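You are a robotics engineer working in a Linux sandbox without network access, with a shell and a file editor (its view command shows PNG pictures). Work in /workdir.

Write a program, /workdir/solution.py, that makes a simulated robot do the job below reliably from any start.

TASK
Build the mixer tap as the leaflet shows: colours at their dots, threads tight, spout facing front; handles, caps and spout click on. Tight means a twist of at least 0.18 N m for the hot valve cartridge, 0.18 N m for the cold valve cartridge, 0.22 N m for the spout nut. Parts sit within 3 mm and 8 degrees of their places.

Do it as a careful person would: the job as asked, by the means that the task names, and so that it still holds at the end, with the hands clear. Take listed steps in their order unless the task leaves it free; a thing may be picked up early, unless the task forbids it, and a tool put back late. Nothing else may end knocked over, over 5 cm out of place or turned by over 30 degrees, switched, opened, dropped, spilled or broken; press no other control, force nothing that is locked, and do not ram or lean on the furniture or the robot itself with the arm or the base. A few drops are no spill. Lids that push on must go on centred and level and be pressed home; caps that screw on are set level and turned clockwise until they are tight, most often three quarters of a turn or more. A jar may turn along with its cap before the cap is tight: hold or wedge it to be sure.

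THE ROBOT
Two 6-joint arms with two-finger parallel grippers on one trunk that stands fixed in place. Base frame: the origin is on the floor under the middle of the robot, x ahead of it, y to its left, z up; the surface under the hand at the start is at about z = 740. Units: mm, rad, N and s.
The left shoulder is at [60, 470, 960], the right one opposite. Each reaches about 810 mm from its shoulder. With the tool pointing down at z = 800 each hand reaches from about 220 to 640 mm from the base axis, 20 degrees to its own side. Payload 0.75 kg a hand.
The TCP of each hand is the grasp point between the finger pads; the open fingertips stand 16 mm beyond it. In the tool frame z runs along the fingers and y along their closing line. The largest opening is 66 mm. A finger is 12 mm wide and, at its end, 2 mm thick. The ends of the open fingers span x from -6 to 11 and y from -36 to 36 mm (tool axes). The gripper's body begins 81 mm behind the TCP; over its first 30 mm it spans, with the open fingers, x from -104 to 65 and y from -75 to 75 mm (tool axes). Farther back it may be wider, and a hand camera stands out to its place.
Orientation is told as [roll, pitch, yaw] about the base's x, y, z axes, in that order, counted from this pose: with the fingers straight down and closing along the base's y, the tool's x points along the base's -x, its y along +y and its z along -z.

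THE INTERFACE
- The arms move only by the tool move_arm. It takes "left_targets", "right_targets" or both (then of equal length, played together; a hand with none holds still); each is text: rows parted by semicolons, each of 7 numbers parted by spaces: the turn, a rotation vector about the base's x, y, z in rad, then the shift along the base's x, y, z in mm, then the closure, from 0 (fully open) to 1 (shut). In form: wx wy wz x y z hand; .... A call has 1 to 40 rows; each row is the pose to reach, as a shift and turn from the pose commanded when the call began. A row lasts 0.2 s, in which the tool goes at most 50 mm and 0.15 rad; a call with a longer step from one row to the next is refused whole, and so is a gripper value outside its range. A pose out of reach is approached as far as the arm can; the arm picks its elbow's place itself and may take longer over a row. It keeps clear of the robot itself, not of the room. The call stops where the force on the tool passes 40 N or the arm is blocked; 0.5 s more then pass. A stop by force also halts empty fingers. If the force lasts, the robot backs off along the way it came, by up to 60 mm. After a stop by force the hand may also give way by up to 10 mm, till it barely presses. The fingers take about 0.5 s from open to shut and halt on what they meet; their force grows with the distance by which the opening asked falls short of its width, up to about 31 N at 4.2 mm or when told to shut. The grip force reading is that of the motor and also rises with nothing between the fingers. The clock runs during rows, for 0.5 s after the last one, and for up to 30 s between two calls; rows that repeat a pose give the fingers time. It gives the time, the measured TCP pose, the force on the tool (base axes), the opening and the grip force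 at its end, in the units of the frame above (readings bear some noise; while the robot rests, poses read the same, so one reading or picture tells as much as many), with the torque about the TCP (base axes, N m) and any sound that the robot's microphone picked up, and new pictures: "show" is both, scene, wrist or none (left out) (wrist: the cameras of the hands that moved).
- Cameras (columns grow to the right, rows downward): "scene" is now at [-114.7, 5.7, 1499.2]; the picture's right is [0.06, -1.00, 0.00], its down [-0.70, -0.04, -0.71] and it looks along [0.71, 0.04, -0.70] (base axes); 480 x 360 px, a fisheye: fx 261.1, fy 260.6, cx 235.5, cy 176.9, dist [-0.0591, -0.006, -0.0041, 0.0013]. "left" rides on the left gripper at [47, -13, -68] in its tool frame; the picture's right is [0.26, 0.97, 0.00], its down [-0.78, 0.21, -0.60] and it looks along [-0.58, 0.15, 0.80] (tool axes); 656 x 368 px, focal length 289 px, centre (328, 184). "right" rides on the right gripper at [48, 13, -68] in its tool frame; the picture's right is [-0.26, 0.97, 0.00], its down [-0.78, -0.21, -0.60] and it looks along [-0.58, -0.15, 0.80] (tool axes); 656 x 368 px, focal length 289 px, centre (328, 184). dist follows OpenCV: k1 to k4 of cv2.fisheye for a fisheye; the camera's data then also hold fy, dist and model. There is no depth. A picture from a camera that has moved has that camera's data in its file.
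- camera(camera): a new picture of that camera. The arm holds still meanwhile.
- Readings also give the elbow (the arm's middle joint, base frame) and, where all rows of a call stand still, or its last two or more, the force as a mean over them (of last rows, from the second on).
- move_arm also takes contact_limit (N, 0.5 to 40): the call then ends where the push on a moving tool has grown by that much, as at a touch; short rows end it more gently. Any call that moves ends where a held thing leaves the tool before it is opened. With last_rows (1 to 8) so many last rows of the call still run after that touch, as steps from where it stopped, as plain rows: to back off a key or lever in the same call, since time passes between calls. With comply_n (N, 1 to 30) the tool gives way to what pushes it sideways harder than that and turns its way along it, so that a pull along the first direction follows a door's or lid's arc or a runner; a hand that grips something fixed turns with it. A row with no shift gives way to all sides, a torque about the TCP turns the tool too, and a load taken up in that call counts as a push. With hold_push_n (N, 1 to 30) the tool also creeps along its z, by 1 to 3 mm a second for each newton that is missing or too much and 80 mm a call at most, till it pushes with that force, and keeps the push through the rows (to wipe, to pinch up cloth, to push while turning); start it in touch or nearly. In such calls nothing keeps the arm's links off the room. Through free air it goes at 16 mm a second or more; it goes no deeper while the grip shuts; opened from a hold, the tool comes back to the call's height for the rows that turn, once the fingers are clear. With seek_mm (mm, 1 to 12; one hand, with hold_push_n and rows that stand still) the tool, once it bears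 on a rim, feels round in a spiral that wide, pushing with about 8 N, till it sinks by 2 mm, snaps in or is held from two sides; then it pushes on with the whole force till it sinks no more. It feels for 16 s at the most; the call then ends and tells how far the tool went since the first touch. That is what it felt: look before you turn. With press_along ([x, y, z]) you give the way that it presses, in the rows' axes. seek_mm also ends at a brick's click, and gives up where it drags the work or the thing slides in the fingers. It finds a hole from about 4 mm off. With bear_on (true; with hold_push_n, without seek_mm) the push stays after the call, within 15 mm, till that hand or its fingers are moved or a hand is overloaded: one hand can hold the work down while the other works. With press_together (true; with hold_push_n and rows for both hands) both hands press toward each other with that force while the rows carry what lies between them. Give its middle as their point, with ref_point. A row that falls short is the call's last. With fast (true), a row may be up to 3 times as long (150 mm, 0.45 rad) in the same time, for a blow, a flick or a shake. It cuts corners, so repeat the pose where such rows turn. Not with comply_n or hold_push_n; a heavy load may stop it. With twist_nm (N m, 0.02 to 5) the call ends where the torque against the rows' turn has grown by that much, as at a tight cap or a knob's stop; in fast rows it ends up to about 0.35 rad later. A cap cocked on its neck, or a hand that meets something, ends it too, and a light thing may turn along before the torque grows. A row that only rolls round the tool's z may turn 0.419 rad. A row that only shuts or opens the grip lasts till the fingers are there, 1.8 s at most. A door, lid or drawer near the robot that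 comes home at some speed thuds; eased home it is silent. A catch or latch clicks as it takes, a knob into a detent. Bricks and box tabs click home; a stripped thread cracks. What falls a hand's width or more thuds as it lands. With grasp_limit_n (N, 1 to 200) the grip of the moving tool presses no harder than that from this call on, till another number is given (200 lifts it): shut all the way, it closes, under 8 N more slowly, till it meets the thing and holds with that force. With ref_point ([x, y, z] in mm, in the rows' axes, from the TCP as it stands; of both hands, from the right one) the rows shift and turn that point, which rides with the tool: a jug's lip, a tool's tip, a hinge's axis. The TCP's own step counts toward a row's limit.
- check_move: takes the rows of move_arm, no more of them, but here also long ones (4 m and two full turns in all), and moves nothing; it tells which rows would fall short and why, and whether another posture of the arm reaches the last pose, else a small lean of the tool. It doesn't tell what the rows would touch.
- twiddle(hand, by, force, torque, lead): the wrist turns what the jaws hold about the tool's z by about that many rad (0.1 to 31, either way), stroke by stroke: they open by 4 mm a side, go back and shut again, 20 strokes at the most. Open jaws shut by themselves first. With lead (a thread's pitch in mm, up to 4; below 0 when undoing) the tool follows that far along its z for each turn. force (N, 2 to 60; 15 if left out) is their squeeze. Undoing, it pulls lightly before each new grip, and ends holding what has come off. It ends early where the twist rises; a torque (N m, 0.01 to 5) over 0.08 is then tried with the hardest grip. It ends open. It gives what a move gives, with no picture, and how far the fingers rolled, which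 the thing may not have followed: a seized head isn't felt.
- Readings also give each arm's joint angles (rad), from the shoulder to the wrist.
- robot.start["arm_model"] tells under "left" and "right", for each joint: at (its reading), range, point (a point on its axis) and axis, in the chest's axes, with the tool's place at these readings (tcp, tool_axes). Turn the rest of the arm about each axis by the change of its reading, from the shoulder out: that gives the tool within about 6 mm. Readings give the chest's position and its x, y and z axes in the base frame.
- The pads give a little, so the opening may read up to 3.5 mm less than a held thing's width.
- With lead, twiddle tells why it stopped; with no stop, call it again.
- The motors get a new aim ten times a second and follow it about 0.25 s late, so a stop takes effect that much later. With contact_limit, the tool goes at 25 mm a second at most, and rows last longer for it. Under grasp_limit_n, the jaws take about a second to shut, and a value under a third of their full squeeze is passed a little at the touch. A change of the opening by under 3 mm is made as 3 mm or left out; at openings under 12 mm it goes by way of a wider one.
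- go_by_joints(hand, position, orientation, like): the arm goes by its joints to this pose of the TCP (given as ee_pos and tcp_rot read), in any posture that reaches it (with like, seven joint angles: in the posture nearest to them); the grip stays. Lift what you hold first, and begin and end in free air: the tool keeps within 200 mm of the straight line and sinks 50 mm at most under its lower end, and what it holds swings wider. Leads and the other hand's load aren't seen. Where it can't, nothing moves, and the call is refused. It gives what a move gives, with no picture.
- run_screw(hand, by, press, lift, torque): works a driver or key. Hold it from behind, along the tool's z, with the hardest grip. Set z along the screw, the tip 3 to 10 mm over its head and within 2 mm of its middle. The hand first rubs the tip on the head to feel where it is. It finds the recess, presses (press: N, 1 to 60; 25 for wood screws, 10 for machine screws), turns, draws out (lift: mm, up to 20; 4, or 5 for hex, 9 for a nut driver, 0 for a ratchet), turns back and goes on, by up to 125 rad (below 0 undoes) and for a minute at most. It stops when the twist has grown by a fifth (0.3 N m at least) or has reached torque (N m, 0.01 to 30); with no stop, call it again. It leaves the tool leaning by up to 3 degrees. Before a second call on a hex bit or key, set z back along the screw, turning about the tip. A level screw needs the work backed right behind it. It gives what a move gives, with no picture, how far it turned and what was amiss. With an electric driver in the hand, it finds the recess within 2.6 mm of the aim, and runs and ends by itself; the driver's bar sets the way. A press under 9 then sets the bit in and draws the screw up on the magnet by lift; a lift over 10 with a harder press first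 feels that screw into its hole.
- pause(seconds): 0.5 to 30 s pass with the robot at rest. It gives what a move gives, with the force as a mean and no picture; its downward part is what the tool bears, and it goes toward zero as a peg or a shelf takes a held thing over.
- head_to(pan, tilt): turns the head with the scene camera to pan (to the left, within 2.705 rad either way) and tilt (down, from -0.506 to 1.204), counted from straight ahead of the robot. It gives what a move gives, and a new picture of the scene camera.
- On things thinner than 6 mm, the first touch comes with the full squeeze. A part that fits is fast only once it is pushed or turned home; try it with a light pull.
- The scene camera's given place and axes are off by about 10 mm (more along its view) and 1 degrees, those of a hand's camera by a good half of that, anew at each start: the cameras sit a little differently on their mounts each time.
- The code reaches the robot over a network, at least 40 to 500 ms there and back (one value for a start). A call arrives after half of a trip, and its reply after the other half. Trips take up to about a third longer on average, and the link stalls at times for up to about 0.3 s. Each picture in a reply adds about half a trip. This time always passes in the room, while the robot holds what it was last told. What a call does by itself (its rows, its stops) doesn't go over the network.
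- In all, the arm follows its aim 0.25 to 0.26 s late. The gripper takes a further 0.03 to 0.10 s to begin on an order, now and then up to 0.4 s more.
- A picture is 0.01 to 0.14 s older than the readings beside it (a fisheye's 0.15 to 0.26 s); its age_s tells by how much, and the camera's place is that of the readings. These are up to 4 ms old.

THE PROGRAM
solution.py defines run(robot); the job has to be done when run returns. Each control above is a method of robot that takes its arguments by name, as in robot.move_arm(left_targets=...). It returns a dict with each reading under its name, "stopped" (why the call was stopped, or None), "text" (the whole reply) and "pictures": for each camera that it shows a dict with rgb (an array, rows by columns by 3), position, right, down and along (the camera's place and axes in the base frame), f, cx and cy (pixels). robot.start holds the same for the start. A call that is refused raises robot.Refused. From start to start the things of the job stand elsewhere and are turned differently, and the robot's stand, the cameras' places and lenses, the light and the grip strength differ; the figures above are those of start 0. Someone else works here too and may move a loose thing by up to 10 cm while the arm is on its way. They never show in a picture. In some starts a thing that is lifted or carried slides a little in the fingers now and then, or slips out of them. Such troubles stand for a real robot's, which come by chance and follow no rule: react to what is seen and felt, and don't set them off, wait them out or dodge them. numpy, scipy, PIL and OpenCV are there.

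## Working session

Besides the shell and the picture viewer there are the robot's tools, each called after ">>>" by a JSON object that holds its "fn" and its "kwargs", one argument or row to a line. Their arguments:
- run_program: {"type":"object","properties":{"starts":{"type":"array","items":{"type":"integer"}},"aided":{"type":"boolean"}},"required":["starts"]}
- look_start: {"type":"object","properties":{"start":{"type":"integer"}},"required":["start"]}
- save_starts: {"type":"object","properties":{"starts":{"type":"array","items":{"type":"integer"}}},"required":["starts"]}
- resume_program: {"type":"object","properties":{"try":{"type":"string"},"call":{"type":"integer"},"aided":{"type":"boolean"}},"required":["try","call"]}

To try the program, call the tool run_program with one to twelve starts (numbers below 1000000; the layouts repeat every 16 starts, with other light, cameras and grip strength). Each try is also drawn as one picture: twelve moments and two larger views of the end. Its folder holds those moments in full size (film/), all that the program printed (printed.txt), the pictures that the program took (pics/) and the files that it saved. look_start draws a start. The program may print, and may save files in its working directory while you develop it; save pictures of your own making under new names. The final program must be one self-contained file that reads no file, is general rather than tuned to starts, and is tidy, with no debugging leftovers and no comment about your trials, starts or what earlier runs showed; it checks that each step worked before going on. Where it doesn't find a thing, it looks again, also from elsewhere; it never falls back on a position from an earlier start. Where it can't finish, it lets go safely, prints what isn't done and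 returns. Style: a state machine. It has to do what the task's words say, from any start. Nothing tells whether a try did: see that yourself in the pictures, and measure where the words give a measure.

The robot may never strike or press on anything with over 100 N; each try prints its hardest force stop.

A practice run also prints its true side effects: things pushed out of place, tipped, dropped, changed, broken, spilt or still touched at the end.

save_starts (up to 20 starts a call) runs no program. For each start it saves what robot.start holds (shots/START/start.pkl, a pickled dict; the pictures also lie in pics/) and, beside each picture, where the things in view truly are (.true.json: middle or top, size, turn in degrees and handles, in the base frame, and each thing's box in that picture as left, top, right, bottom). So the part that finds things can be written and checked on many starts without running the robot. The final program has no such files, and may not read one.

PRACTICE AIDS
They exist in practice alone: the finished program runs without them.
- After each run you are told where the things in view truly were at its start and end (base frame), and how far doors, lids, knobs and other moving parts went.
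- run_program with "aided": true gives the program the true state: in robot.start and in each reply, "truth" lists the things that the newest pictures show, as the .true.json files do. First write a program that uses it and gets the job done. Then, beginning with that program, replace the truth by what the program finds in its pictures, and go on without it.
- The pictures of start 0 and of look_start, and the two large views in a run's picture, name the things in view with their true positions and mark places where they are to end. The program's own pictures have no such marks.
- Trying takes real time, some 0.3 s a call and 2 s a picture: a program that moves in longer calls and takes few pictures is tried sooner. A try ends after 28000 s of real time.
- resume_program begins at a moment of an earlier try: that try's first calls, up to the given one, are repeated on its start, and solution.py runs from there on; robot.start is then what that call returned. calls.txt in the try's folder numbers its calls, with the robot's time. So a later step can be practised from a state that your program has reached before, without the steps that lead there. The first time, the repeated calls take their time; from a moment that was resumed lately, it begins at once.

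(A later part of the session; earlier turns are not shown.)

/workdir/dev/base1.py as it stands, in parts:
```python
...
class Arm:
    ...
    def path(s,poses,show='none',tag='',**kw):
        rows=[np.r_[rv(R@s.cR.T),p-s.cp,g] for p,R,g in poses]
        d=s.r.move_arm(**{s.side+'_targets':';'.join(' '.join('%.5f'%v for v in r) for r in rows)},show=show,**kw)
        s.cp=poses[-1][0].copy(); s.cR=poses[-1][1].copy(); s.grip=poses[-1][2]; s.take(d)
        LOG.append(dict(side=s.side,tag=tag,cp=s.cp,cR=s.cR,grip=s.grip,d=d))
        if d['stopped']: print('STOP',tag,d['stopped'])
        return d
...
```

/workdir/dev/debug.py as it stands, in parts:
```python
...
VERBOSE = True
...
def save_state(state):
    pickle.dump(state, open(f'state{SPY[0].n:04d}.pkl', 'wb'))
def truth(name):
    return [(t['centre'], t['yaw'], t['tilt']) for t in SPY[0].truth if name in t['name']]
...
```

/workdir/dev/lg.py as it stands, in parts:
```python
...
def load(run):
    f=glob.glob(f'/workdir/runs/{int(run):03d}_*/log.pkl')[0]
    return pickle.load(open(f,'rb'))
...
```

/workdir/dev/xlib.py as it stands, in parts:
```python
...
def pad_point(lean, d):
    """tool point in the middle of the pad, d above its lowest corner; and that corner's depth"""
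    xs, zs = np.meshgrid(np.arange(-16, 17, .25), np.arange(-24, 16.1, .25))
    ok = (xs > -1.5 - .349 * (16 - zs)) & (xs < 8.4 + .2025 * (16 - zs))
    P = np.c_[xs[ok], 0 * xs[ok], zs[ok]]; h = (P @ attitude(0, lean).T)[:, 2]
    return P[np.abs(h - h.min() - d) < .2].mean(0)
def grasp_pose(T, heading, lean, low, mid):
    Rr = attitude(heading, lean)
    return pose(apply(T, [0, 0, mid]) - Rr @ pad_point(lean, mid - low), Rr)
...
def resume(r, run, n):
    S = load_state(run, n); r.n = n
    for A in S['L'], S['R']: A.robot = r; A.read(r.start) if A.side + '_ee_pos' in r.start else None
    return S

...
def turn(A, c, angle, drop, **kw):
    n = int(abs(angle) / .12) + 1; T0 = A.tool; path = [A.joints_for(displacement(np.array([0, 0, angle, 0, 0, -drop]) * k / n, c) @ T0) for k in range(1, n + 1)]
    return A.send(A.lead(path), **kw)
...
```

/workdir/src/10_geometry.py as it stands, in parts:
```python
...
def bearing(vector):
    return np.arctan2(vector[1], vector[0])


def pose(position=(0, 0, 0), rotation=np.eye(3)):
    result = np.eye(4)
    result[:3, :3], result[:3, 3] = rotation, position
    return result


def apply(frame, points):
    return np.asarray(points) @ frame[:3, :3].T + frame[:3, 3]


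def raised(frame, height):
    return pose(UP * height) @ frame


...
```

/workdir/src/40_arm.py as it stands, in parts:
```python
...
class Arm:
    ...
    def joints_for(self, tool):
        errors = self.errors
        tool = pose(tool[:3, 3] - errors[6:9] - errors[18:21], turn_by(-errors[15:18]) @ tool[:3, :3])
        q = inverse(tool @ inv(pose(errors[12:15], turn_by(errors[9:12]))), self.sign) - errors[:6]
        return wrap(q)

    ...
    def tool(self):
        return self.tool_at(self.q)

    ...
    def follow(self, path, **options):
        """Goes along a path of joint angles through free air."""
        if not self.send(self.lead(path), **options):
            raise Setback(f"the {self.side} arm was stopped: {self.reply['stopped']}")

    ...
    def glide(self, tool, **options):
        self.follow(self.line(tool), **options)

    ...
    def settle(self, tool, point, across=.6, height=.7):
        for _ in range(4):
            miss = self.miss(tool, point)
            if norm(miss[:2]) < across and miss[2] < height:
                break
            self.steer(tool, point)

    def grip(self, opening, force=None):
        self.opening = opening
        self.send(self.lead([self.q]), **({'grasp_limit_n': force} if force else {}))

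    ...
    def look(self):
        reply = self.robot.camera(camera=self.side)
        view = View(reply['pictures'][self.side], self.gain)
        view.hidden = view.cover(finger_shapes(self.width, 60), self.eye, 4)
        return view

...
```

```bash
cd /workdir && cat dev/debug.py dev/xlib.py dev/e4.py dev/build.sh dev/sh.py
```

```text
# ---- dev layer
import pickle, os, time, sys, base64, zlib
np.set_printoptions(precision=2, suppress=True, linewidth=200)
LOG = []
SHOTS = []
class Spy:
    def __init__(s, robot, n=0):
        s.__dict__.update(r=robot, start=robot.start, n=n, truth={}, Refused=robot.Refused)
    def __getattr__(s, name):
        if name.startswith('__'): raise AttributeError(name)
        def call(**kw):
            d = getattr(s.r, name)(**kw); s.n += 1
            LOG.append(dict(n=s.n, name=name, kw=kw, d=d))
            if d.get('stopped'): print(f'  [{s.n}] STOP', d['stopped'])
            for l in d['text'].split('\n'):
                if l.startswith(('sound', 'heard')) or 'click' in l or 'thud' in l or 'crack' in l: print(f'  [{s.n}] ~~', l)
            if d.get('truth'): s.truth = d['truth']
            return d
        return call
    def __reduce__(s): return (int, (s.n,))
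def overlay(view, shapes, frame, label, scale=2):
    im = cv2.resize((255 * (view.rgb.clip(0, 255) / 255) ** .8).astype(np.uint8), None, fx=scale, fy=scale, interpolation=cv2.INTER_CUBIC)
    e = outline(view, shapes, frame, view.hidden) if shapes else None
    if e is not None:
        off, g = find_edges(view, e, 2)
        for p, o, gg in zip(e.pixels, off, g):
            cv2.circle(im, tuple(np.round(((p + .5) * scale - .5) * 8).astype(int).tolist()), 8, (0, 255, 0) if abs(o) < 1.2 and gg > 3 else (255, 0, 255), -1, cv2.LINE_AA, 3)
    im = np.ascontiguousarray(im[::-1, ::-1]); cv2.putText(im, label, (4, 20), 0, .7, (255, 255, 0), 2)
    return im
SPY = [None]
def snap(view, shapes, frame, label):
    n = SPY[0].n if SPY[0] else 0; k = sum(s == n for s in SHOTS); SHOTS.append(n)
    cv2.imwrite(f'o{n:04d}_{k}.jpg', overlay(view, shapes, frame, f'{n} {label}')[..., ::-1], [1, 88])
_locate = locate
def locate(view, shapes, frame, pivot, covariance, *a, **k):
    m = _locate(view, shapes, frame, pivot, covariance, *a, **k)
    txt = f'{m.share:.2f} {m.count:.0f} r{np.round(m.twist[:3] / DEG, 1)} t{np.round(m.twist[3:], 1)}'
    if VERBOSE: print(f'  [{SPY[0].n}] fit', txt)
    snap(view, shapes, frame @ displacement(m.twist, pivot), txt)
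    return m
VERBOSE = True
def dump():
    pickle.dump(LOG, open('log.pkl', 'wb'))
def save_state(state):
    pickle.dump(state, open(f'state{SPY[0].n:04d}.pkl', 'wb'))
def truth(name):
    return [(t['centre'], t['yaw'], t['tilt']) for t in SPY[0].truth if name in t['name']]
def register():
    import types
    m = types.ModuleType(__name__); m.__dict__.update(globals()); sys.modules[__name__] = m
def load_state(run, n):
    import glob
    return pickle.load(open(glob.glob(f'/workdir/runs/{run:03d}_*/state{n:04d}.pkl')[0], 'rb'))
def run(robot):
    register(); r = SPY[0] = Spy(robot); t = time.time()
    try: main(r)
    finally: dump(); print('real', round(time.time() - t), 'cpu', round(time.process_time()), 'calls', r.n)
def body_shapes(B): return moved(BASE + SOCKETS['hot'] + SOCKETS['cold'] + SOCKETS['middle'], B)
def calibrate(A, B):
    A.follow([A.joints_for(pose([280, 400 * A.sign, 900], attitude(0, -15 * DEG)))])
    print('fingers', A.find_own_fingers(), inv(A.eye)[:3, 3])
    c = B[:3, 3] + 30 * UP
    for k, (dh, lean, dist) in enumerate([(0, 0, 280), (50, 10, 220), (-40, 10, 220), (0, 25, 180)]):
        if A.sign < 0: lean += 25; dh *= .5; dist += 40
        A.follow([A.joints_for(A.viewpoint(c, A.radial(c) + dh * DEG, lean * DEG, dist, 130))])
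        A.sight(A.look(), body_shapes(B), c, reach=60 if k == 0 else 16, turns=np.arange(-9, 10, 3) * DEG if k == 0 else (0,))
    print(A.errors[:6] / DEG, A.errors[6:9])
def pad_point(lean, d):
    """tool point in the middle of the pad, d above its lowest corner; and that corner's depth"""
    xs, zs = np.meshgrid(np.arange(-16, 17, .25), np.arange(-24, 16.1, .25))
    ok = (xs > -1.5 - .349 * (16 - zs)) & (xs < 8.4 + .2025 * (16 - zs))
    P = np.c_[xs[ok], 0 * xs[ok], zs[ok]]; h = (P @ attitude(0, lean).T)[:, 2]
    return P[np.abs(h - h.min() - d) < .2].mean(0)
def grasp_pose(T, heading, lean, low, mid):
    Rr = attitude(heading, lean)
    return pose(apply(T, [0, 0, mid]) - Rr @ pad_point(lean, mid - low), Rr)
def hop(A, T, z=870):
    a = raised(A.tool, max(0, z - A.tool[2, 3])); b = raised(T, max(0, z - T[2, 3]))
    A.follow(A.line(a) + A.line(T, b))
def see_part(A, kind, T, loose=4, reach=24):
    D = A.sight(A.look(), moved(MODELS[kind], T), T[:3, 3] + 5 * UP, spread([.01, .01, 20 if 'handle' in kind else .01], [loose, loose, .3]), reach)
    if D is None: print('NOT SEEN', kind); return T
    T = D @ T; print(kind, 'at', T[:3, 3]); return T
def in_hand(A, kind, H, v=None):
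    v = v or A.look(); sh = moved(MODELS[kind], H); c = H[:3, 3] + 0
    m = locate(v, sh, A.eye, c, spread([1.5, 5, 1.5], [2, .5, 2]), 8)
    return displacement(m.twist, c) @ H, v
def see_body(A, B, kind=None, H=None):
    v = A.look()
    if kind:
        H, _ = in_hand(A, kind, H, v); v.hidden = v.hidden | v.cover(moved([SOLID[kind]], H), A.eye, 4)
    A.sight(v, body_shapes(B), apply(B, [0, 0, 40]), reach=0)
    return H
SOLID = {'seal': lathe('x', (15, 0), (15, 6.5)), 'ring': lathe('x', (17, 0), (17, 6)), 'nut': lathe('x', (22, 0), (22, 21)), 'shroud': lathe('x', (22, 0), (18, 39))}
for c in 'red', 'blue':
    SOLID[c + ' cartridge'] = lathe('x', (8.5, 0), (13.3, 16), (13.3, 32), (3.5, 62)); SOLID[c + ' cap'] = lathe('x', (9.5, 0), (9.5, 11)); SOLID[c + ' handle'] = lathe('x', (11, 0), (28, 14), (28, 22), (4, 29))
def level(T):
    """T with its z made upright by the least turn"""
    z = T[:3, 2]; ax = np.cross(z, UP); s = norm(ax)
    return pose(T[:3, 3], turn_by(ax / max(s, 1e-9) * np.arctan2(s, z[2])) @ T[:3, :3])
def seat_pose(A, H, target, heading, lean):
    """tool pose that puts the held part upright at target"""
    T = pose([0, 0, 0], attitude(heading, lean)) @ H
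    return pose(target, level(T)[:3, :3]) @ inv(H)
def tilt(T): return np.degrees(np.arccos(np.clip(T[2, 2], -1, 1)))
def report(A, H, target, tag=''):
    P = A.tool @ H; print(f'  [{SPY[0].n}] {tag} off', P[:3, 3] - target, 'tilt', round(tilt(P), 1), 'lag', np.round((A.command - A.q) * 1e3), 'F', A.force, A.torque, 'w', A.width)
def push(A, F, point, **kw):
    J = slopes(A.tool_at, A.q, point); return A.send([A.command + J[3:].T @ F / STIFFNESS], **kw)
def resume(r, run, n):
    S = load_state(run, n); r.n = n
    for A in S['L'], S['R']: A.robot = r; A.read(r.start) if A.side + '_ee_pos' in r.start else None
    return S

def shapes_of(kind, T, cam):
    S = MODELS[kind]
    if 'cartridge' in kind and inv(cam @ T)[2, 3] < 22: S = S[::-1]
    return moved(S, T)
def lying(xy, d):
    """cartridge pose from knurl centre and spindle direction"""
    Rr = rz(d) @ ry(np.pi / 2); return pose(np.r_[xy[:2], 753.] - Rr @ [0, 0, 22], Rr)
def see_cart(A, kind, T, search=False):
    v = A.look()
    if search:
        c = apply(T, [0, 0, 31]); best = None
        for d in np.arange(0, 360, 20) * DEG:
            U = lying(c - 9 * np.array([np.cos(d), np.sin(d), 0]), d); m = fit(v, shapes_of(kind, U, A.camera), A.camera, c, spread([.1, .1, 10], [3, 3, .5]))
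            if best is None or m.share * m.count > best[0]: best = m.share * m.count, displacement(m.twist, c) @ U
        T = best[1]
    D = A.sight(v, shapes_of(kind, T, A.camera), apply(T, [0, 0, 22]), spread([.3, .3, 5], [3, 3, .3]), 16)
    T = D @ T; print(kind, 'knurl at', apply(T, [0, 0, 22]), 'dir', round(bearing(T[:3, 2]) / DEG, 1), 'z', round(T[2, 2], 3)); return T
def in_hand(A, kind, H, v=None):
    v = v or A.look(); sh = shapes_of(kind, H, A.eye); c = apply(H, [0, 0, MID.get(kind.split()[-1], 3)])
    m = locate(v, sh, A.eye, c, spread([1.5, 5, 1.5], [2, .5, 2]), 8)
    return displacement(m.twist, c) @ H, v
MID = dict(cartridge=22, nut=12, shroud=25, handle=18, cap=6)
def come(A, G, point=np.zeros(3), hs=(12, 4, 0)):
    A.glide(raised(G, hs[0]), pace=.4)
    for h in hs[1:]: A.steer(raised(G, h), point); print('    come', h, A.miss(G, point))
    A.settle(G, point); print('    end', A.miss(G, point), 'ang', turn_of(A.tool @ inv(G)) / DEG, SPY[0].n)
def reach_ok(A, T):
    q = A.joints_for(T); return norm(A.tool_at(q)[:3, 3] - T[:3, 3]) < 1 and q[2] > .45 and (q > JOINT_LOW).all() and (q < JOINT_HIGH).all()
def goto(A, T, z=880):
    a = raised(A.tool, max(0, z - A.tool[2, 3])); b = raised(T, max(0, z - T[2, 3])); assert reach_ok(A, T), A.joints_for(T)
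    A.follow(A.line(a) + A.line(T, b))
def side_grasp(C, heading, lean, at=22, low=6):
    Rr = attitude(heading, lean); c = apply(C, [0, 0, at]); return pose(c - Rr @ pad_point(lean, low), Rr)
def see_up(A, kind, T, B=None, loose=(3, 3, .1, 1, 1, 4)):
    v = A.look()
    if B is not None:
        h = v.hidden; v.hidden = h | v.cover(moved([SOLID[kind]], T), A.camera, 5); A.sight(v, body_shapes(B), apply(B, [0, 0, 40]), reach=0); v.hidden = h
    c = T[:3, 3]; m = locate(v, shapes_of(kind, T, A.camera), A.camera, c, spread(loose[:3], loose[3:]), 10)
    T = displacement(m.twist, c) @ T; print('   ', kind, 'at', T[:3, 3] - (0 if B is None else B[:3, 3]), 'tilt', round(tilt(T), 1), round(m.share, 2)); return T
def state(A, tag=''):
    print(f'  [{SPY[0].n}] {tag} tcp', A.tool[:3, 3], 'lag', np.round((A.command - A.q) * 1e3), 'F', A.force, 'T', A.torque, 'w', A.width, A.reply[A.side + '_gripper_force'])
def text(A): print('   TEXT', [l for l in A.reply['text'].split('\n') if not l.startswith(('left_', 'right_', 'chest', 'head', 'truth', 'clock'))])
def turn(A, c, angle, drop, **kw):
    n = int(abs(angle) / .12) + 1; T0 = A.tool; path = [A.joints_for(displacement(np.array([0, 0, angle, 0, 0, -drop]) * k / n, c) @ T0) for k in range(1, n + 1)]
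    return A.send(A.lead(path), **kw)
def take(A, kind, T, h, lean, low, mid, opening, force=200, z=900):
    A.opening = opening
    goto(A, raised(grasp_pose(T, h, lean, low, mid), 45), z); T = see_part(A, kind, T)
    if 'handle' in kind: h += wrap(bearing(T[:3, 0]) + np.pi / 4 - h, np.pi / 2)
    G = grasp_pose(T, h, lean, low, mid); come(A, G, pad_point(lean, mid - low)); H = inv(A.tool) @ T
    A.grip(0, force); print('width', A.width); H[1, 3] = 0
    A.glide(raised(A.tool, 40), pace=.4); H, _ = in_hand(A, kind, H); return H
def over(A, B, kind, H, tg, h, lean, above, z=900):
    goto(A, raised(seat_pose(A, H, tg, h, lean), above + 20), z); H = see_body(A, B, kind, H)
    P = seat_pose(A, H, tg, h, lean); come(A, raised(P, above), H[:3, 3], (8, 3, 0)); report(A, H, tg, 'hover'); return H, P
def sink(A, H, P, tg, zs):
    for z in zs:
        A.steer(raised(P, z), H[:3, 3]); report(A, H, tg, f'z{z}')
        if A.miss(raised(P, z), H[:3, 3])[2] > 2.5: break
def press(A, H, tg, forces):
    q = A.q; point = apply(A.tool, H[:3, 3])
    for F in forces:
        tau = slopes(A.tool_at, q, point)[3:].T @ [0, 0, -F]; sag, play = friction(q)
        A.send([q + sag + play * np.tanh(tau / 500) + tau / STIFFNESS], pace=.1); report(A, H, tg, f'F{F}')
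        if 'snap' in A.reply['text'] or A.reply['stopped']: text(A); break
def main(r):
    global VERBOSE; VERBOSE = False
    S = resume(r, 22, 400); L, R, B = S['L'], S['R'], S['B']
    C = pose(apply(B, [0, 0, 53.8])); c = C[:3, 3]; h = 1.3; tight = 0
    for stroke in range(5):
        L.grip(60); L.glide(raised(L.tool, 6)); h0 = bearing(-L.tool[:3, 0]); h0 = h0 - 2 * np.pi if h0 > h else h0
        L.follow([L.joints_for(raised(grasp_pose(C, a, 0, 9, 14), 6)) for a in np.linspace(h0, h, 14)]); G = grasp_pose(C, h, 0, 9, 14); L.settle(G, pad_point(0, 5))
        L.grip(0, 200); q0 = L.q[5]; save_state(S)
        for k in range(1, 11):
            turn(L, c, -.4, .13, rest=2); lag = round(1e3 * (L.command - L.q)[5]); print(f'[{r.n}] {q0 - L.q[5]:.2f}', L.tool[2, 3].round(1), lag, L.torque[2], L.width, end=' | ' if k % 3 else '\n')
            tight += lag < -30
            if tight > 2: break
        L.look(); print(truth('spout nut'), truth('gland'))
        if tight > 2: break
        C = raised(C, -1.2)
    save_state(S)
#!/bin/bash
# usage: build.sh extra files...
cd /workdir; cat src/[0-9]*.py "$@" > solution.py; python3 -m py_compile solution.py && wc -l solution.py
import sys,glob,cv2,numpy as np,argparse
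a=argparse.ArgumentParser();a.add_argument('run');a.add_argument('ns',nargs='*');a.add_argument('-c',type=int,default=3);a.add_argument('-s',type=float,default=.5);a.add_argument('--crop');a.add_argument('--raw',action='store_true');a.add_argument('-g',type=float,default=1);a.add_argument('--last',type=int)
a=a.parse_args();d=glob.glob('/workdir/runs/'+(f'{int(a.run):03d}_*' if a.run.isdigit() else a.run))[0]
def want(n): return not a.ns or any((int(s.split('-')[0])<=n<=int(s.split('-')[-1])) if '_' not in s else False for s in a.ns)
ims=[]
if a.raw:
    import pickle
    for e in pickle.load(open(d+'/log.pkl','rb')):
        if want(e['n']):
            for c,p in (e['d'].get('pictures') or {}).items():
                im=p['rgb'][...,::-1] if c=='scene' else p['rgb'][::-1,::-1,::-1]
                ims.append((f"{e['n']}",cv2.resize(np.ascontiguousarray(im),None,fx=2,fy=2,interpolation=cv2.INTER_CUBIC)))
else:
    for f in sorted(glob.glob(d+'/o*.jpg')):
        k=f.split('/')[-1][1:-4]
        if want(int(k.split('_')[0])) or k.lstrip('0') in a.ns: ims.append((k if a.crop else '',cv2.imread(f)))
if a.last: ims=ims[-a.last:]
x0,y0,x1,y1=map(int,a.crop.split(',')) if a.crop else (0,0,9999,9999)
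out=[]
for k,i in ims:
    i=cv2.resize((255*(i[y0:y1,x0:x1]/255)**a.g).astype(np.uint8),None,fx=a.s,fy=a.s,interpolation=cv2.INTER_AREA if a.s<1 else cv2.INTER_CUBIC);cv2.putText(i,k,(3,14),0,.5,(0,255,255),1);out.append(i)
h=max(i.shape[0] for i in out);w=max(i.shape[1] for i in out);W=np.zeros((h*((len(out)+a.c-1)//a.c),w*a.c,3),np.uint8)
for k,i in enumerate(out): W[k//a.c*h:k//a.c*h+i.shape[0],k%a.c*w:k%a.c*w+i.shape[1]]=i
cv2.imwrite('/workdir/pics/m.png',W);print(len(out),W.shape)
```

View /workdir/start0/pics/000_scene.png

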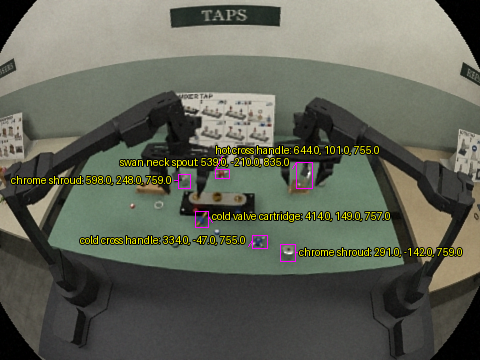

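```bash
cd /workdir && ls runs runs/024* | head -70; cat list_truth.py; python3 - <<'E'
import json
t=json.load(open('shots/4/pics/000_scene.true.json')) if __import__('os').path.exists('shots/4/pics/000_scene.true.json') else None
print(t if t is None else str(t)[:3000])
E
ls shots/4 shots/4/pics; tail -30 runs/024*/printed.txt
```

```text
runs:
002_start1
003_start0
004_start4
005_start4
006_start4
007_start4
008_start4
009_start4
010_start4
010_start7
011_start4
012_start4
013_start4
014_start4
015_start4
016_start4
017_start4
017_start7
018_start4
019_start4
020_start4
021_start4
022_start4
023_start4
024_start4

runs/024_start4:
calls.txt
film
film.png
log.pkl
pics
printed.txt
solution.py
state0408.pkl
state0428.pkl
state0447.pkl
state0467.pkl
state0485.pkl
state0496.pkl
import json,sys
for s in range(16):
    t=json.load(open(f'shots/{s}/pics/000_scene.true.json'))['things']
    print('--- start',s,len(t))
    for o in sorted(t,key=lambda o:o['name']): print('  ',o['name'].ljust(24),o['centre'],o['size'],o['yaw'],o['tilt'],o['foot_top_z'], {k:v for k,v in o.items() if k not in('name','centre','size','yaw','tilt','foot_top_z','box')} or '')
{'time_s': 0.0, 'things': [{'name': 'valve seal', 'centre': [309.0, 134.0, 743.0], 'size': [30.0, 30.0, 7.0], 'yaw': 67.0, 'tilt': 0, 'foot_top_z': [740.0, 747.0]}, {'name': 'chrome shroud', 'centre': [427.0, 458.0, 759.0], 'size': [44.0, 44.0, 39.0], 'yaw': 64.0, 'tilt': 0, 'foot_top_z': [740.0, 779.0], 'box': [168, 104, 181, 119]}, {'name': 'valve seal', 'centre': [604.0, 140.0, 743.0], 'size': [30.0, 30.0, 7.0], 'yaw': -167.0, 'tilt': 0, 'foot_top_z': [740.0, 747.0]}, {'name': 'chrome shroud', 'centre': [441.0, -91.0, 759.0], 'size': [44.0, 44.0, 39.0], 'yaw': 30.0, 'tilt': 0, 'foot_top_z': [740.0, 779.0], 'box': [310, 138, 324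, 155]}, {'name': 'nylon gland ring', 'centre': [432.0, 334.0, 743.0], 'size': [34.0, 34.0, 7.0], 'yaw': -37.0, 'tilt': 0, 'foot_top_z': [740.0, 747.0]}, {'name': 'spout nut', 'centre': [353.0, 205.0, 750.0], 'size': [44.0, 44.0, 21.0], 'yaw': -152.0, 'tilt': 0, 'foot_top_z': [740.0, 761.0], 'box': [224, 137, 237, 151]}, {'name': 'swan neck spout', 'centre': [539.0, -160.0, 835.0], 'size': [27.0, 105.0, 164.0], 'yaw': -90.0, 'tilt': 2, 'foot_top_z': [751.0, 918.0], 'box': [336, 105, 349, 127]}, {'name': 'hot valve cartridge', 'centre': [406.0, 89.0, 753.0], 'size': [27.0, 27.0, 62.0], 'yaw': 13.0, 'tilt': 90, 'foot_top_z': [737.0, 769.0], 'box': [259, 136, 276, 144]}, {'name': 'cold valve cartridge', 'centre': [610.0, 436.0, 753.0], 'size': [27.0, 27.0, 62.0], 'yaw': 131.0, 'tilt': 90, 'foot_top_z': [740.0, 767.0], 'box': [191, 81, 207, 87]}, {'name': 'hot cross handle', 'centre': [316.0, 438.0, 755.0], 'size': [56.0, 56.0, 29.0], 'yaw': 5.0, 'tilt': 0, 'foot_top_z': [740.0, 769.0], 'box': [159, 128, 174, 141]}, {'name': 'cold cross handle', 'centre': [574.0, -44.0, 755.0], 'size': [56.0, 56.0, 29.0], 'yaw': 0.0, 'tilt': 0, 'foot_top_z': [740.0, 769.0], 'box': [304, 111, 318, 122]}, {'name': 'hot index cap', 'centre': [373.0, 299.0, 746.0], 'size': [19.0, 19.0, 11.0], 'yaw': -135.0, 'tilt': 0, 'foot_top_z': [740.0, 751.0]}, {'name': 'cold index cap', 'centre': [369.0, 101.0, 746.0], 'size': [19.0, 19.0, 11.0], 'yaw': 8.0, 'tilt': 0, 'foot_top_z': [740.0, 751.0]}]}
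shots/4:
pics
start.pkl

shots/4/pics:
000_left.json
000_left.png
000_left.true.json
000_right.json
000_right.png
000_right.true.json
000_scene.json
000_scene.png
000_scene.true.json
[409] 0.40 822.3 -2 0.0 42.2 | [410] 0.79 825.0 -6 0.01 42.2 | [411] 1.18 825.2 -9 0.04 42.2
[412] 1.58 826.3 -5 0.03 42.2 | [413] 1.98 825.7 -1 0.01 42.2 | [414] 2.38 825.2 1 0.02 42.2
[415] 2.78 825.1 -5 0.0 42.2 | [416] 3.18 822.6 -1 -0.01 42.2 | [417] 3.58 820.3 2 0.0 42.0
[418] 3.98 819.9 -4 0.06 42.0 | [([490.0, 150.0, 804.0], -49.0, 0)] [([489.0, 150.0, 801.0], -121.0, 0)]
[429] 0.39 817.2 -9 0.08 43.2 | [430] 0.79 817.0 -6 0.04 43.2 | [431] 1.19 816.9 -11 0.06 43.2
[432] 1.59 816.6 -3 0.04 43.2 | [433] 1.99 816.5 -4 0.07 43.2 | [434] 2.39 816.7 -3 0.08 43.2
[435] 2.78 816.4 -5 0.09 43.2 | [436] 3.18 816.6 -1 0.08 43.2 | [437] 3.57 816.3 -8 0.08 43.2
[438] 3.96 816.2 -10 0.06 43.2 | [([490.0, 150.0, 803.0], 84.0, 0)] [([489.0, 150.0, 801.0], -121.0, 0)]
[448] 0.40 815.1 -6 0.04 42.5 | [449] 0.80 815.2 -5 0.05 42.5 | [450] 1.19 815.2 -4 0.07 42.5
[451] 1.58 815.1 -7 0.06 42.5 | [452] 1.97 815.1 -9 0.08 42.5 | [453] 2.37 815.0 -4 0.06 42.5
[454] 2.76 814.9 -6 0.05 42.2 | [455] 3.16 814.7 -7 0.1 42.2 | [456] 3.55 814.4 -6 0.07 42.2
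[457] 3.94 814.3 -10 0.1 42.2 | [([490.0, 150.0, 802.0], -140.0, 0)] [([489.0, 150.0, 801.0], -121.0, 0)]
[468] 0.40 814.0 -7 0.05 43.2 | [469] 0.79 814.0 -4 0.0 43.2 | [470] 1.19 813.9 -5 0.04 43.2
[471] 1.58 813.8 -5 0.05 43.2 | [472] 1.97 813.9 -6 0.08 43.2 | [473] 2.36 813.7 -5 0.01 43.2
[474] 2.76 813.6 -6 0.03 43.2 | [475] 3.15 813.5 -12 0.07 43.2 | [476] 3.55 813.2 -7 0.04 43.2
[477] 3.95 813.2 -4 0.03 43.2 | [([490.0, 150.0, 801.0], -6.0, 0)] [([489.0, 150.0, 801.0], -121.0, 0)]
[486] 0.40 813.8 -4 0.03 42.7 | [487] 0.79 813.8 -6 0.06 42.7 | [488] 1.19 813.7 -3 0.04 42.7
[489] 1.59 813.8 0 0.03 42.7 | [490] 1.99 813.7 -9 0.1 42.5 | [491] 2.38 813.5 -4 0.03 42.5
[492] 2.78 813.4 -6 0.05 42.2 | [493] 3.18 813.3 -4 0.08 42.2 | [494] 3.58 813.2 -3 0.04 42.2
[495] 3.97 813.2 -8 0.01 42.2 | [([490.0, 150.0, 799.0], 131.0, 0)] [([489.0, 150.0, 801.0], -121.0, 0)]
real 154 cpu 1 calls 496
```

View /workdir/runs/024_start4/film.png

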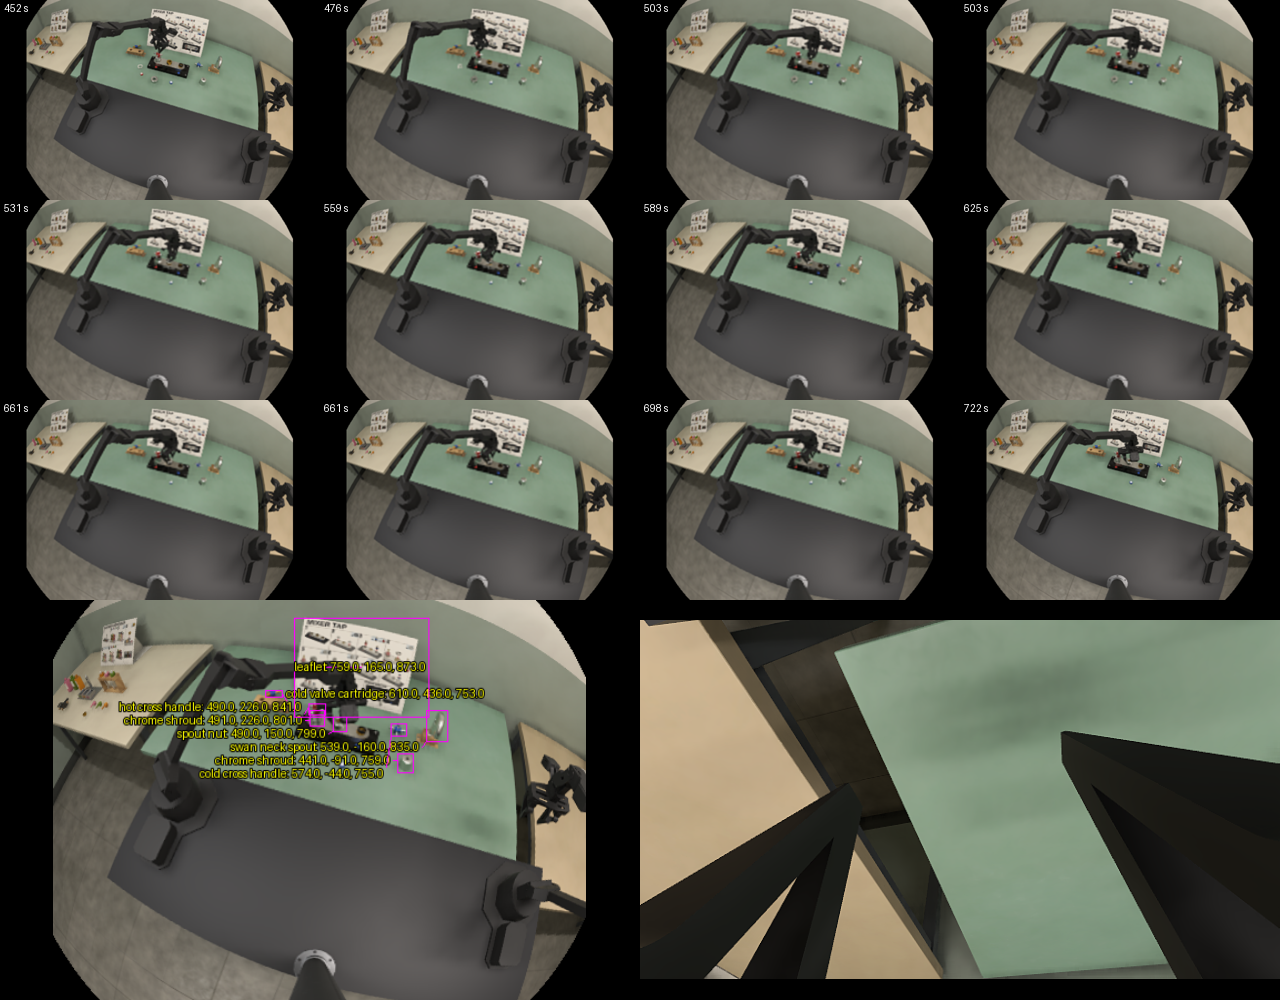

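```bash
cd /workdir && python3 dev/sh.py 4 44-47 40-42 --raw -c 2 -s .55 -g .8; cat dev/e5.py; cat dev/t15.py; cat dev/calls.py
```

```text
def main(r):
    L, R = Arm(r, 'left'), Arm(r, 'right'); A = L
    R.anchor(R.joints_for(pose([280, -400, 950], attitude(0, 0))))
    for p, h in (([490, 150, 850], -1.2), ([450, 260, 850], -.5)):
        T = pose(p, attitude(h, 0)); A.anchor(A.joints_for(raised(T, 50))); A.glide(T); A.send(A.lead([A.q]))
        for k in range(14):
            q0 = A.q; d = (1 if k % 2 == 0 else -1) * (.016 if k else .008)
            A.send([A.command + [0, d, 0, 0, 0, 0]], pace=(.1, .03, 1)[k % 3])
            print(k, np.round(1e3 * (A.q - q0), 1), np.round(1e3 * (A.command - A.q)), A.force)
from mod0 import *
from scipy.optimize import least_squares
L=load(4);L5=load(5)
p=L5[3]['d']['pictures']['left'];gain=table_gain(p['rgb']);Rh,th,sh=calib(View(p,gain),L5[3]['d'],'left')
par,poses=pickle.load(open('ba2.pkl','rb'))
def qof(d): return ik(d['left_ee_pos'],rpy2R(d['left_tcp_rot']),1)
D=[(i,qof(L[i]['d']),R.T@Rh,R.T@(th-t)) for i,(R,t) in poses.items() if L[i]['tag'] in('body','port')]
def model(x,q):
    p,R=fk(q+x[:6],1)
    return p+R@x[6:9]+x[9:12],R@rm(x[12:15])
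def res(x):
    r=[]
    for i,q,R,p in D: pm,Rm=model(x,q);r+=list(p-pm)+list(rv(Rm.T@R)*200)
    return np.r_[r,x[6:9]*1,x[12:15]*100,x*.01]
X=least_squares(res,np.zeros(15)).x
def pred(i):
    pt,Rt=model(X,qof(L[i]['d']));R=Rh@Rt.T;return R,th-R@pt
par.update(n_z=19,u_r=19,u_h=34.5,u_z=39,u_i=4.7,u_r2=15,u_h2=36.5,h_r0=11,h_z0=4,h_r=11,h_z1=10,h_z2=23,h_rt=10,h_z3=24.5,h_sr=3.3,h_kr=4.8,h_l0=21,h_l1=26,h_sz=17,h_p=4,h_top=29,hax=316,hay=438,haa=5,
 v_t=9.5,v_z0=16,v_r=13.3,v_z1=32,v_n=8.5,v_z2=39,v_s=3.5,v_z3=62,vax=610,vay=436,vaa=-49,vaz=13.3,vab=0,shroudx=427,shroudy=458)
T=['seal','seal2','ring','cap','cap2','nut','shroud','ha','va']
psig={k+a:.3 for k in T for a in'xy'};psig.update(cr=.01,cz=.01,gr=.01,gz=.01,vaz=.3,vab=1,vaa=1,u_z=.3,h_top=.3,v_z3=.3)
def shroud(p): return [lathe([(p['u_r'],p['u_h']),(p['u_i'],p['u_z'])],'steel'),lathe([(p['u_i'],p['u_z'])],'hole')]
def part(p,k):
    S={'se':seal,'ri':ring,'nu':nut,'sh':shroud,'ca':lambda p:cap(p,'red' if k=='cap' else 'blue'),'ha':lambda p:handle(p,'red'),'hb':lambda p:handle(p,'blue'),'va':lambda p:cart(p,'blue')}[k[:2]](p)
    if k=='va':
        R=rz(np.radians(p['vaa']))@ry(np.radians(90-p['vab']));return moved(S,R,np.array([p['vax'],p['vay'],740+p['vaz']])-R@[0,0,31])
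    return moved(S,rz(np.radians(p.get(k+'a',0))),np.array([p[k+'x'],p[k+'y'],740]))
def bodyw(p): return moved(body(p),rz(p['byaw']/200),np.array([p['bx'],p['by'],740]))
def scene(p): return sum([part(p,k) for k in T],[])+bodyw(p)
V={i:View(p,gain) for i,e,c,p in pics(L) if c=='left'}
M=cover(V[2],fingers(66,True),Rh,th,4)
obs=[];pri={};poses={}
for i in V:
    R,t=poses[i]=pred(i);c=-R.T@t
    A=np.eye(6);A[3:,:3]=np.cross(np.eye(3),c).T
    pri[i]=(R,t,A.T@prior(.15,.6)@A);obs.append((V[i],i,scene,lambda *a:M))
free=[k for k in par if k not in('s_ri','u_r2','u_h2','hbx','hby','hba','shroud2x','shroud2y')]
par,poses,O=bundle(par,free,obs,poses,pri,(8,6,5,4,3,3,2,2),psig)
pickle.dump((par,poses),open('ba3.pkl','wb'))
sheet([draw(o[0],[oo],2)[40:380,480:840] for o,oo in zip(obs,O) if o[1] in(20,21,22,23,24,25,32,33,34,38,39,40,41)],5,1.0)
import pickle,numpy as np,sys,glob
np.set_printoptions(precision=3,suppress=True,linewidth=220)
a,b=int(sys.argv[2]),int(sys.argv[3])
for e in pickle.load(open(glob.glob(f'/workdir/runs/{int(sys.argv[1]):03d}_*/log.pkl')[0],'rb')):
    d=e['d']
    if not a<=e['n']<=b: continue
    if e['name']=='move_arm':
        s='left' if 'left_targets' in e['kw'] else 'right'
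        rows=e['kw'][s+'_targets'].split(';')
        print(e['n'],s[0],len(rows),np.array(rows[-1].split(),float),d[s+'_ee_pos'],d[s+'_tcp_rot'],d[s+'_joint angles'],d[s+'_wrist_force'],d['clock'])
        if len(sys.argv)>4: print(d['text'][:1500])
    else: print(e['n'],e['name'],e['kw'])Traceback (most recent call last):
  File "/workdir/dev/sh.py", line 9, in <module>
    if want(e['n']):
            ~^^^^^
KeyError: 'n'
```

```bash
cd /workdir && cat dev/lg.py; python3 - <<'E'
import pickle,cv2,numpy as np
L=pickle.load(open('runs/004_start4/log.pkl','rb'))
ims=[]
for i in [40,41,42,44,45,46,47]:
    e=L[i]; 
    for c,p in (e['d'].get('pictures') or {}).items():
        print(i,e.get('tag'),c)
        im=(255*(p['rgb'][::-1,::-1,::-1]/255)**.8).astype(np.uint8); ims.append(im)
while len(ims)%2: ims.append(ims[0]*0)
cv2.imwrite('pics/m.png',np.vstack([np.hstack(ims[i:i+2]) for i in range(0,len(ims),2)]))
E
```

```text
import pickle,numpy as np,cv2,glob,sys
def load(run):
    f=glob.glob(f'/workdir/runs/{int(run):03d}_*/log.pkl')[0]
    return pickle.load(open(f,'rb'))
def pics(L,tag=None):
    out=[]
    for i,e in enumerate(L):
        for c,p in (e['d'].get('pictures') or {}).items():
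            if tag is None or e['tag'] in tag.split(','): out.append((i,e,c,p))
    return out
def sheet(ims,cols=3,scale=1.0,labels=None,rot=False,out='/workdir/pics/m.png'):
    ims=[cv2.resize(np.ascontiguousarray(i[::-1,::-1] if rot else i),None,fx=scale,fy=scale,interpolation=cv2.INTER_CUBIC if scale>1 else cv2.INTER_AREA) for i in ims]
    h=max(i.shape[0] for i in ims);w=max(i.shape[1] for i in ims)
    W=np.zeros((h*((len(ims)+cols-1)//cols),w*cols,3),np.uint8)
    for k,i in enumerate(ims):
        if i.ndim==2: i=np.repeat(i[...,None],3,2)
        if labels: cv2.putText(i,str(labels[k]),(4,16),0,.5,(255,255,0),1)
        W[(k//cols)*h:(k//cols)*h+i.shape[0],(k%cols)*w:(k%cols)*w+i.shape[1]]=i
    cv2.imwrite(out,W[...,::-1])
if __name__=='__main__':
    import argparse
    a=argparse.ArgumentParser();a.add_argument('run');a.add_argument('-t');a.add_argument('-i');a.add_argument('-c',type=int,default=3);a.add_argument('-s',type=float,default=1);a.add_argument('--crop');a.add_argument('-r',action='store_true');a.add_argument('-g',type=float,default=1)
    a=a.parse_args();P=pics(load(a.run),a.t)
    if a.i: P=[p for p in P if p[0] in list(map(int,a.i.split(',')))]
    x0,y0,x1,y1=map(int,a.crop.split(',')) if a.crop else (0,0,999,999)
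    sheet([(255*(p[3]['rgb'][y0:y1,x0:x1]/255.)**a.g).astype(np.uint8) for p in P],a.c,a.s,[f"{p[0]} {p[1]['tag']} {p[2][0]}" for p in P],a.r)
40 block left
41 block left
42 block left
44 spout right
45 spout right
46 spout right
47 spout right
```

View /workdir/pics/m.png

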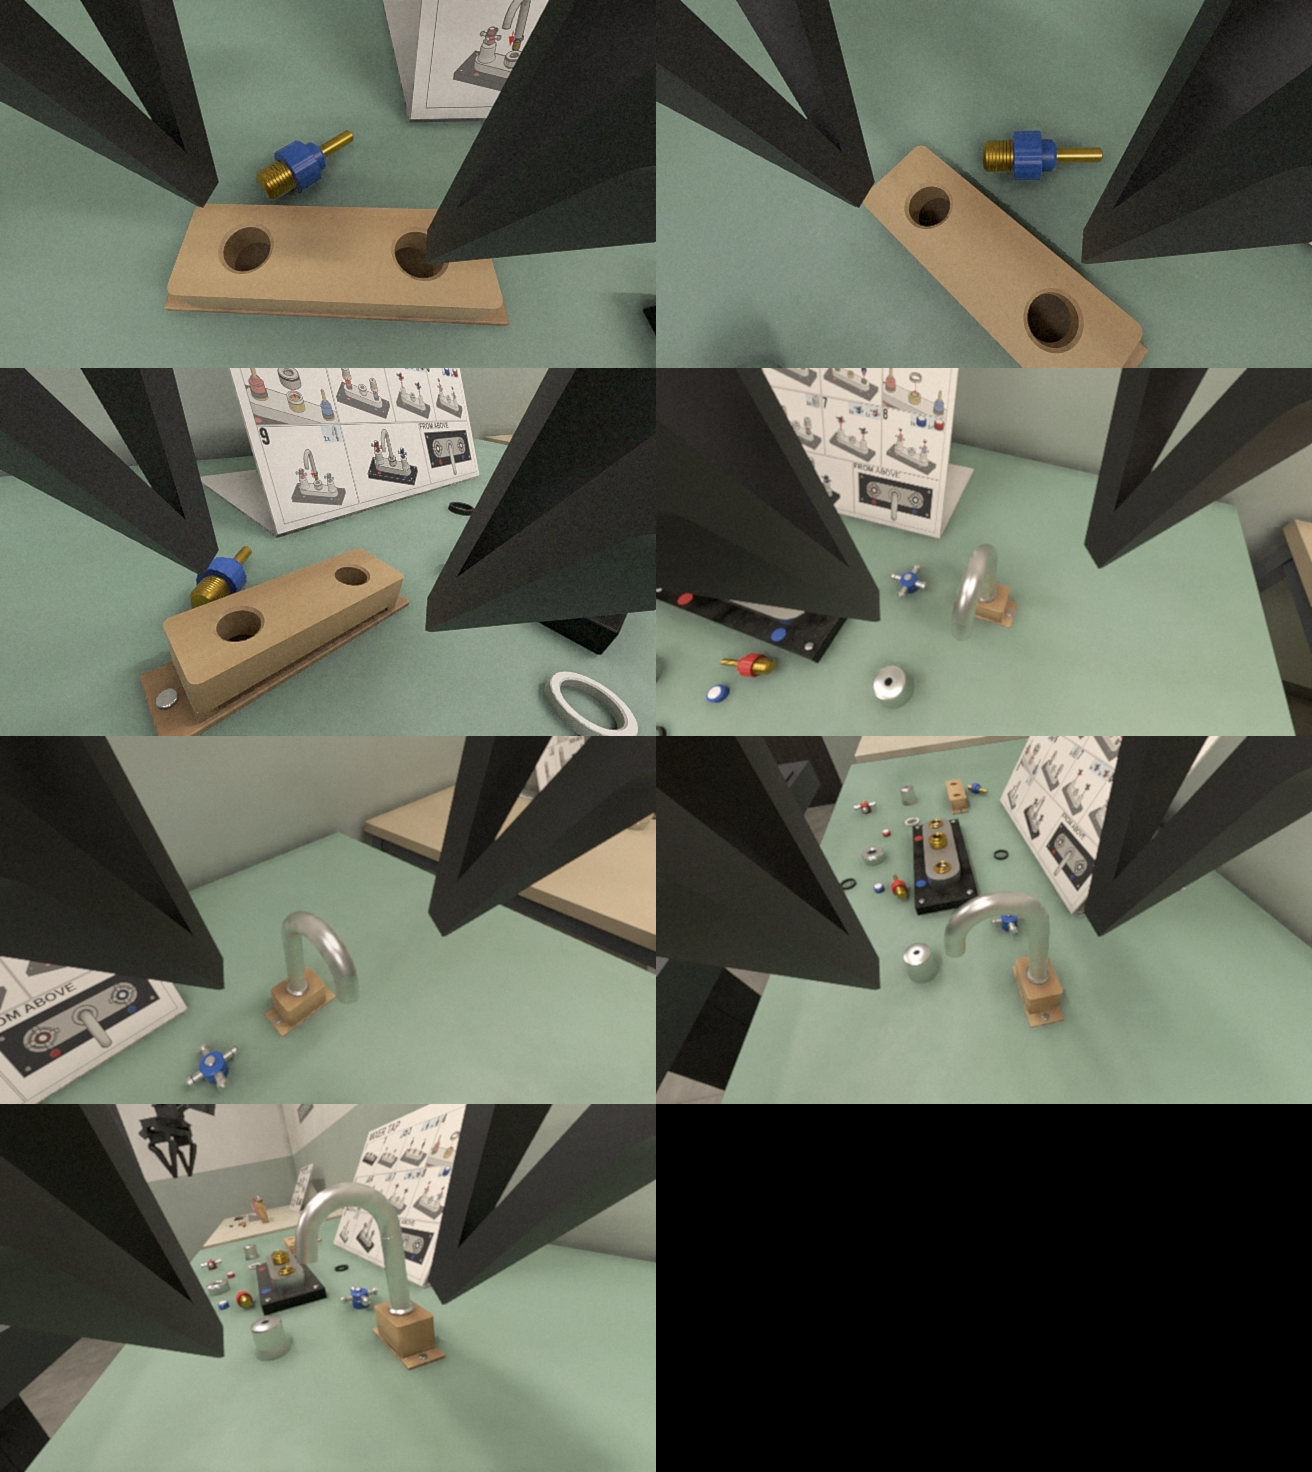

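```bash
cd /workdir && cat > dev/e4.py <<'E'
def main(r):
    global VERBOSE; VERBOSE = False
    S = resume(r, 24, 496); L, R, B = S['L'], S['R'], S['B']
    C = pose(apply(B, [0, 0, 48.5])); c = C[:3, 3]; h = 1.3; tight = 0
    for stroke in range(3):
        L.grip(60); L.glide(raised(L.tool, 6)); h0 = bearing(-L.tool[:3, 0]); h0 = h0 - 2 * np.pi if h0 > h else h0
        L.follow([L.joints_for(raised(grasp_pose(C, a, 0, 9, 14), 6)) for a in np.linspace(h0, h, 14)]); G = grasp_pose(C, h, 0, 9, 14); L.settle(G, pad_point(0, 5))
        L.grip(0, 200); q0 = L.q[5]; save_state(S)
        for k in range(1, 21):
            turn(L, c, -.2, .06, rest=2); lag = round(1e3 * (L.command - L.q)[5]); print(f'[{r.n}] {q0 - L.q[5]:.2f}', L.tool[2, 3].round(1), lag, L.torque[2], L.width, end=' | ' if k % 3 else '\n')
            tight += lag < -30
            if tight > 6: break
        L.look(); print(truth('spout nut'), truth('gland'))
        if tight > 6: break
        C = raised(C, -1.)
    save_state(S)
E
dev/build.sh dev/debug.py dev/xlib.py dev/e4.py
python3 - <<'E'
import json
for s in range(16):
    t=json.load(open(f'/workdir/shots/{s}/pics/000_scene.true.json'))['things']
    sp=[o for o in t if 'swan' in o['name']]
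    print(s, 'boss',(sp[0]['centre'][0]-49, sp[0]['centre'][1]+310) if sp else None, ' '.join(f"{''.join(w[:2] for w in o['name'].split())}({o['centre'][0]:.0f},{o['centre'][1]:.0f}"+(f"@{o['yaw']:.0f}" if 'cartr' in o['name'] or 'swan' in o['name'] else '')+")" for o in sorted(t,key=lambda o:o['name'].split()[-1])))
E
```

```text
828 solution.py
0 boss (490.0, 100.0) coinca(370,92) hovaca(645,377@123) covaca(414,149@141) hocrha(644,101) cocrha(334,-47) spnu(617,-309) nyglri(474,325) vase(314,230) vase(335,144) chsh(598,248) chsh(291,-142) swnesp(539,-210@-90)
1 boss (490.0, -150.0) hoinca(294,-110) coinca(669,-352) hovaca(324,174@149) covaca(263,84@-32) hocrha(435,252) cocrha(602,-363) spnu(496,-343) nyglri(337,-379) vase(601,-165) vase(345,-57) chsh(371,-180) chsh(626,-240) swnesp(539,-460@-90)
2 boss (490.0, 50.0) hoinca(590,57) coinca(599,-54) hovaca(444,434@127) covaca(506,208@150) hocrha(333,201) cocrha(283,-227) spnu(698,-201) nyglri(520,-179) vase(429,345) vase(427,-137) chsh(647,362) chsh(370,-253) swnesp(539,-260@-90)
3 boss (490.0, 50.0) hoinca(627,225) coinca(527,-165) hovaca(595,383@85) covaca(577,21@3) hocrha(624,150) cocrha(287,-266) spnu(367,149) nyglri(419,288) vase(289,185) vase(393,41) chsh(312,5) chsh(427,-182) swnesp(539,-260@-90)
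4 boss (490.0, 150.0) hoinca(373,299) coinca(369,101) hovaca(406,89@13) covaca(610,436@131) hocrha(316,438) cocrha(574,-44) spnu(353,205) nyglri(432,334) vase(309,134) vase(604,140) chsh(427,458) chsh(441,-91) swnesp(539,-160@-90)
5 boss (490.0, 100.0) coinca(624,75) hovaca(323,330@-32) covaca(646,146@145) hocrha(638,375) cocrha(326,-154) spnu(297,71) nyglri(566,31) chsh(367,87) chsh(462,-120) swnesp(539,-210@-90)
6 boss (490.0, 0.0) hoinca(589,-6) coinca(623,-420) hovaca(308,104@-139) covaca(372,219@75) hocrha(667,306) cocrha(287,-253) spnu(645,105) nyglri(368,86) vase(573,165) chsh(439,282) chsh(482,-199) swnesp(539,-310@-90)
7 boss (440.0, 50.0) coinca(393,-232) hovaca(319,97@3) covaca(298,259@-9) hocrha(282,388) cocrha(425,-155) spnu(587,-137) nyglri(572,37) vase(351,-116) chsh(549,184) chsh(511,-94) swnesp(489,-260@-90)
8 boss (440.0, 100.0) coinca(356,234) hovaca(323,76@7) covaca(579,116@-58) hocrha(391,322) cocrha(443,-322) le(729,127) spnu(558,5) vase(584,195) vase(430,-160) chsh(242,140) chsh(298,-33) swnesp(489,-210@-90)
9 boss (490.0, 100.0) hoinca(333,341) hovaca(392,56@-130) covaca(537,473@-122) hocrha(411,365) cocrha(369,-135) spnu(572,158) nyglri(326,-7) vase(635,113) chsh(626,-31) chsh(499,-105) swnesp(539,-210@-90)
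10 boss (440.0, 100.0) coinca(303,147) hovaca(589,84@106) hocrha(296,258) cocrha(290,-123) spnu(412,-265) nyglri(588,-25) vase(620,137) vase(527,192) chsh(605,361) chsh(514,-117) swnesp(489,-210@-90)
11 boss (490.0, 50.0) hoinca(384,75) hovaca(355,169@-87) covaca(471,453@-43) hocrha(613,244) cocrha(311,-103) spnu(379,-8) nyglri(412,-154) vase(418,287) vase(621,132) chsh(289,288) chsh(484,-156) swnesp(539,-260@-90)
12 boss (490.0, 50.0) hoinca(672,260) coinca(421,71) hovaca(409,181@144) covaca(645,319@150) hocrha(392,362) cocrha(356,-62) spnu(644,-70) nyglri(631,63) vase(280,255) vase(270,60) chsh(300,158) chsh(337,-252) swnesp(539,-260@-90)
13 boss (540.0, 0.0) hoinca(517,240) coinca(681,-242) hovaca(472,368@-177) covaca(427,195@94) hocrha(598,405) cocrha(355,-95) spnu(663,-112) nyglri(648,129) vase(505,-177) vase(305,-213) chsh(365,97) chsh(474,-281) swnesp(589,-310@-90)
14 boss (490.0, -150.0) hoinca(366,-182) coinca(472,-392) hovaca(294,51@46) covaca(586,15@168) hocrha(356,258) cocrha(283,-244) spnu(307,-151) nyglri(488,150) vase(400,0) vase(570,-323) chsh(610,-65) chsh(579,-237) swnesp(539,-460@-90)
15 boss (490.0, 0.0) hoinca(599,276) coinca(637,-227) hovaca(307,247@-75) covaca(574,36@-152) hocrha(611,196) cocrha(322,-141) spnu(585,-118) nyglri(570,-210) vase(378,36) chsh(298,95) chsh(391,-33) swnesp(539,-310@-90)
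```

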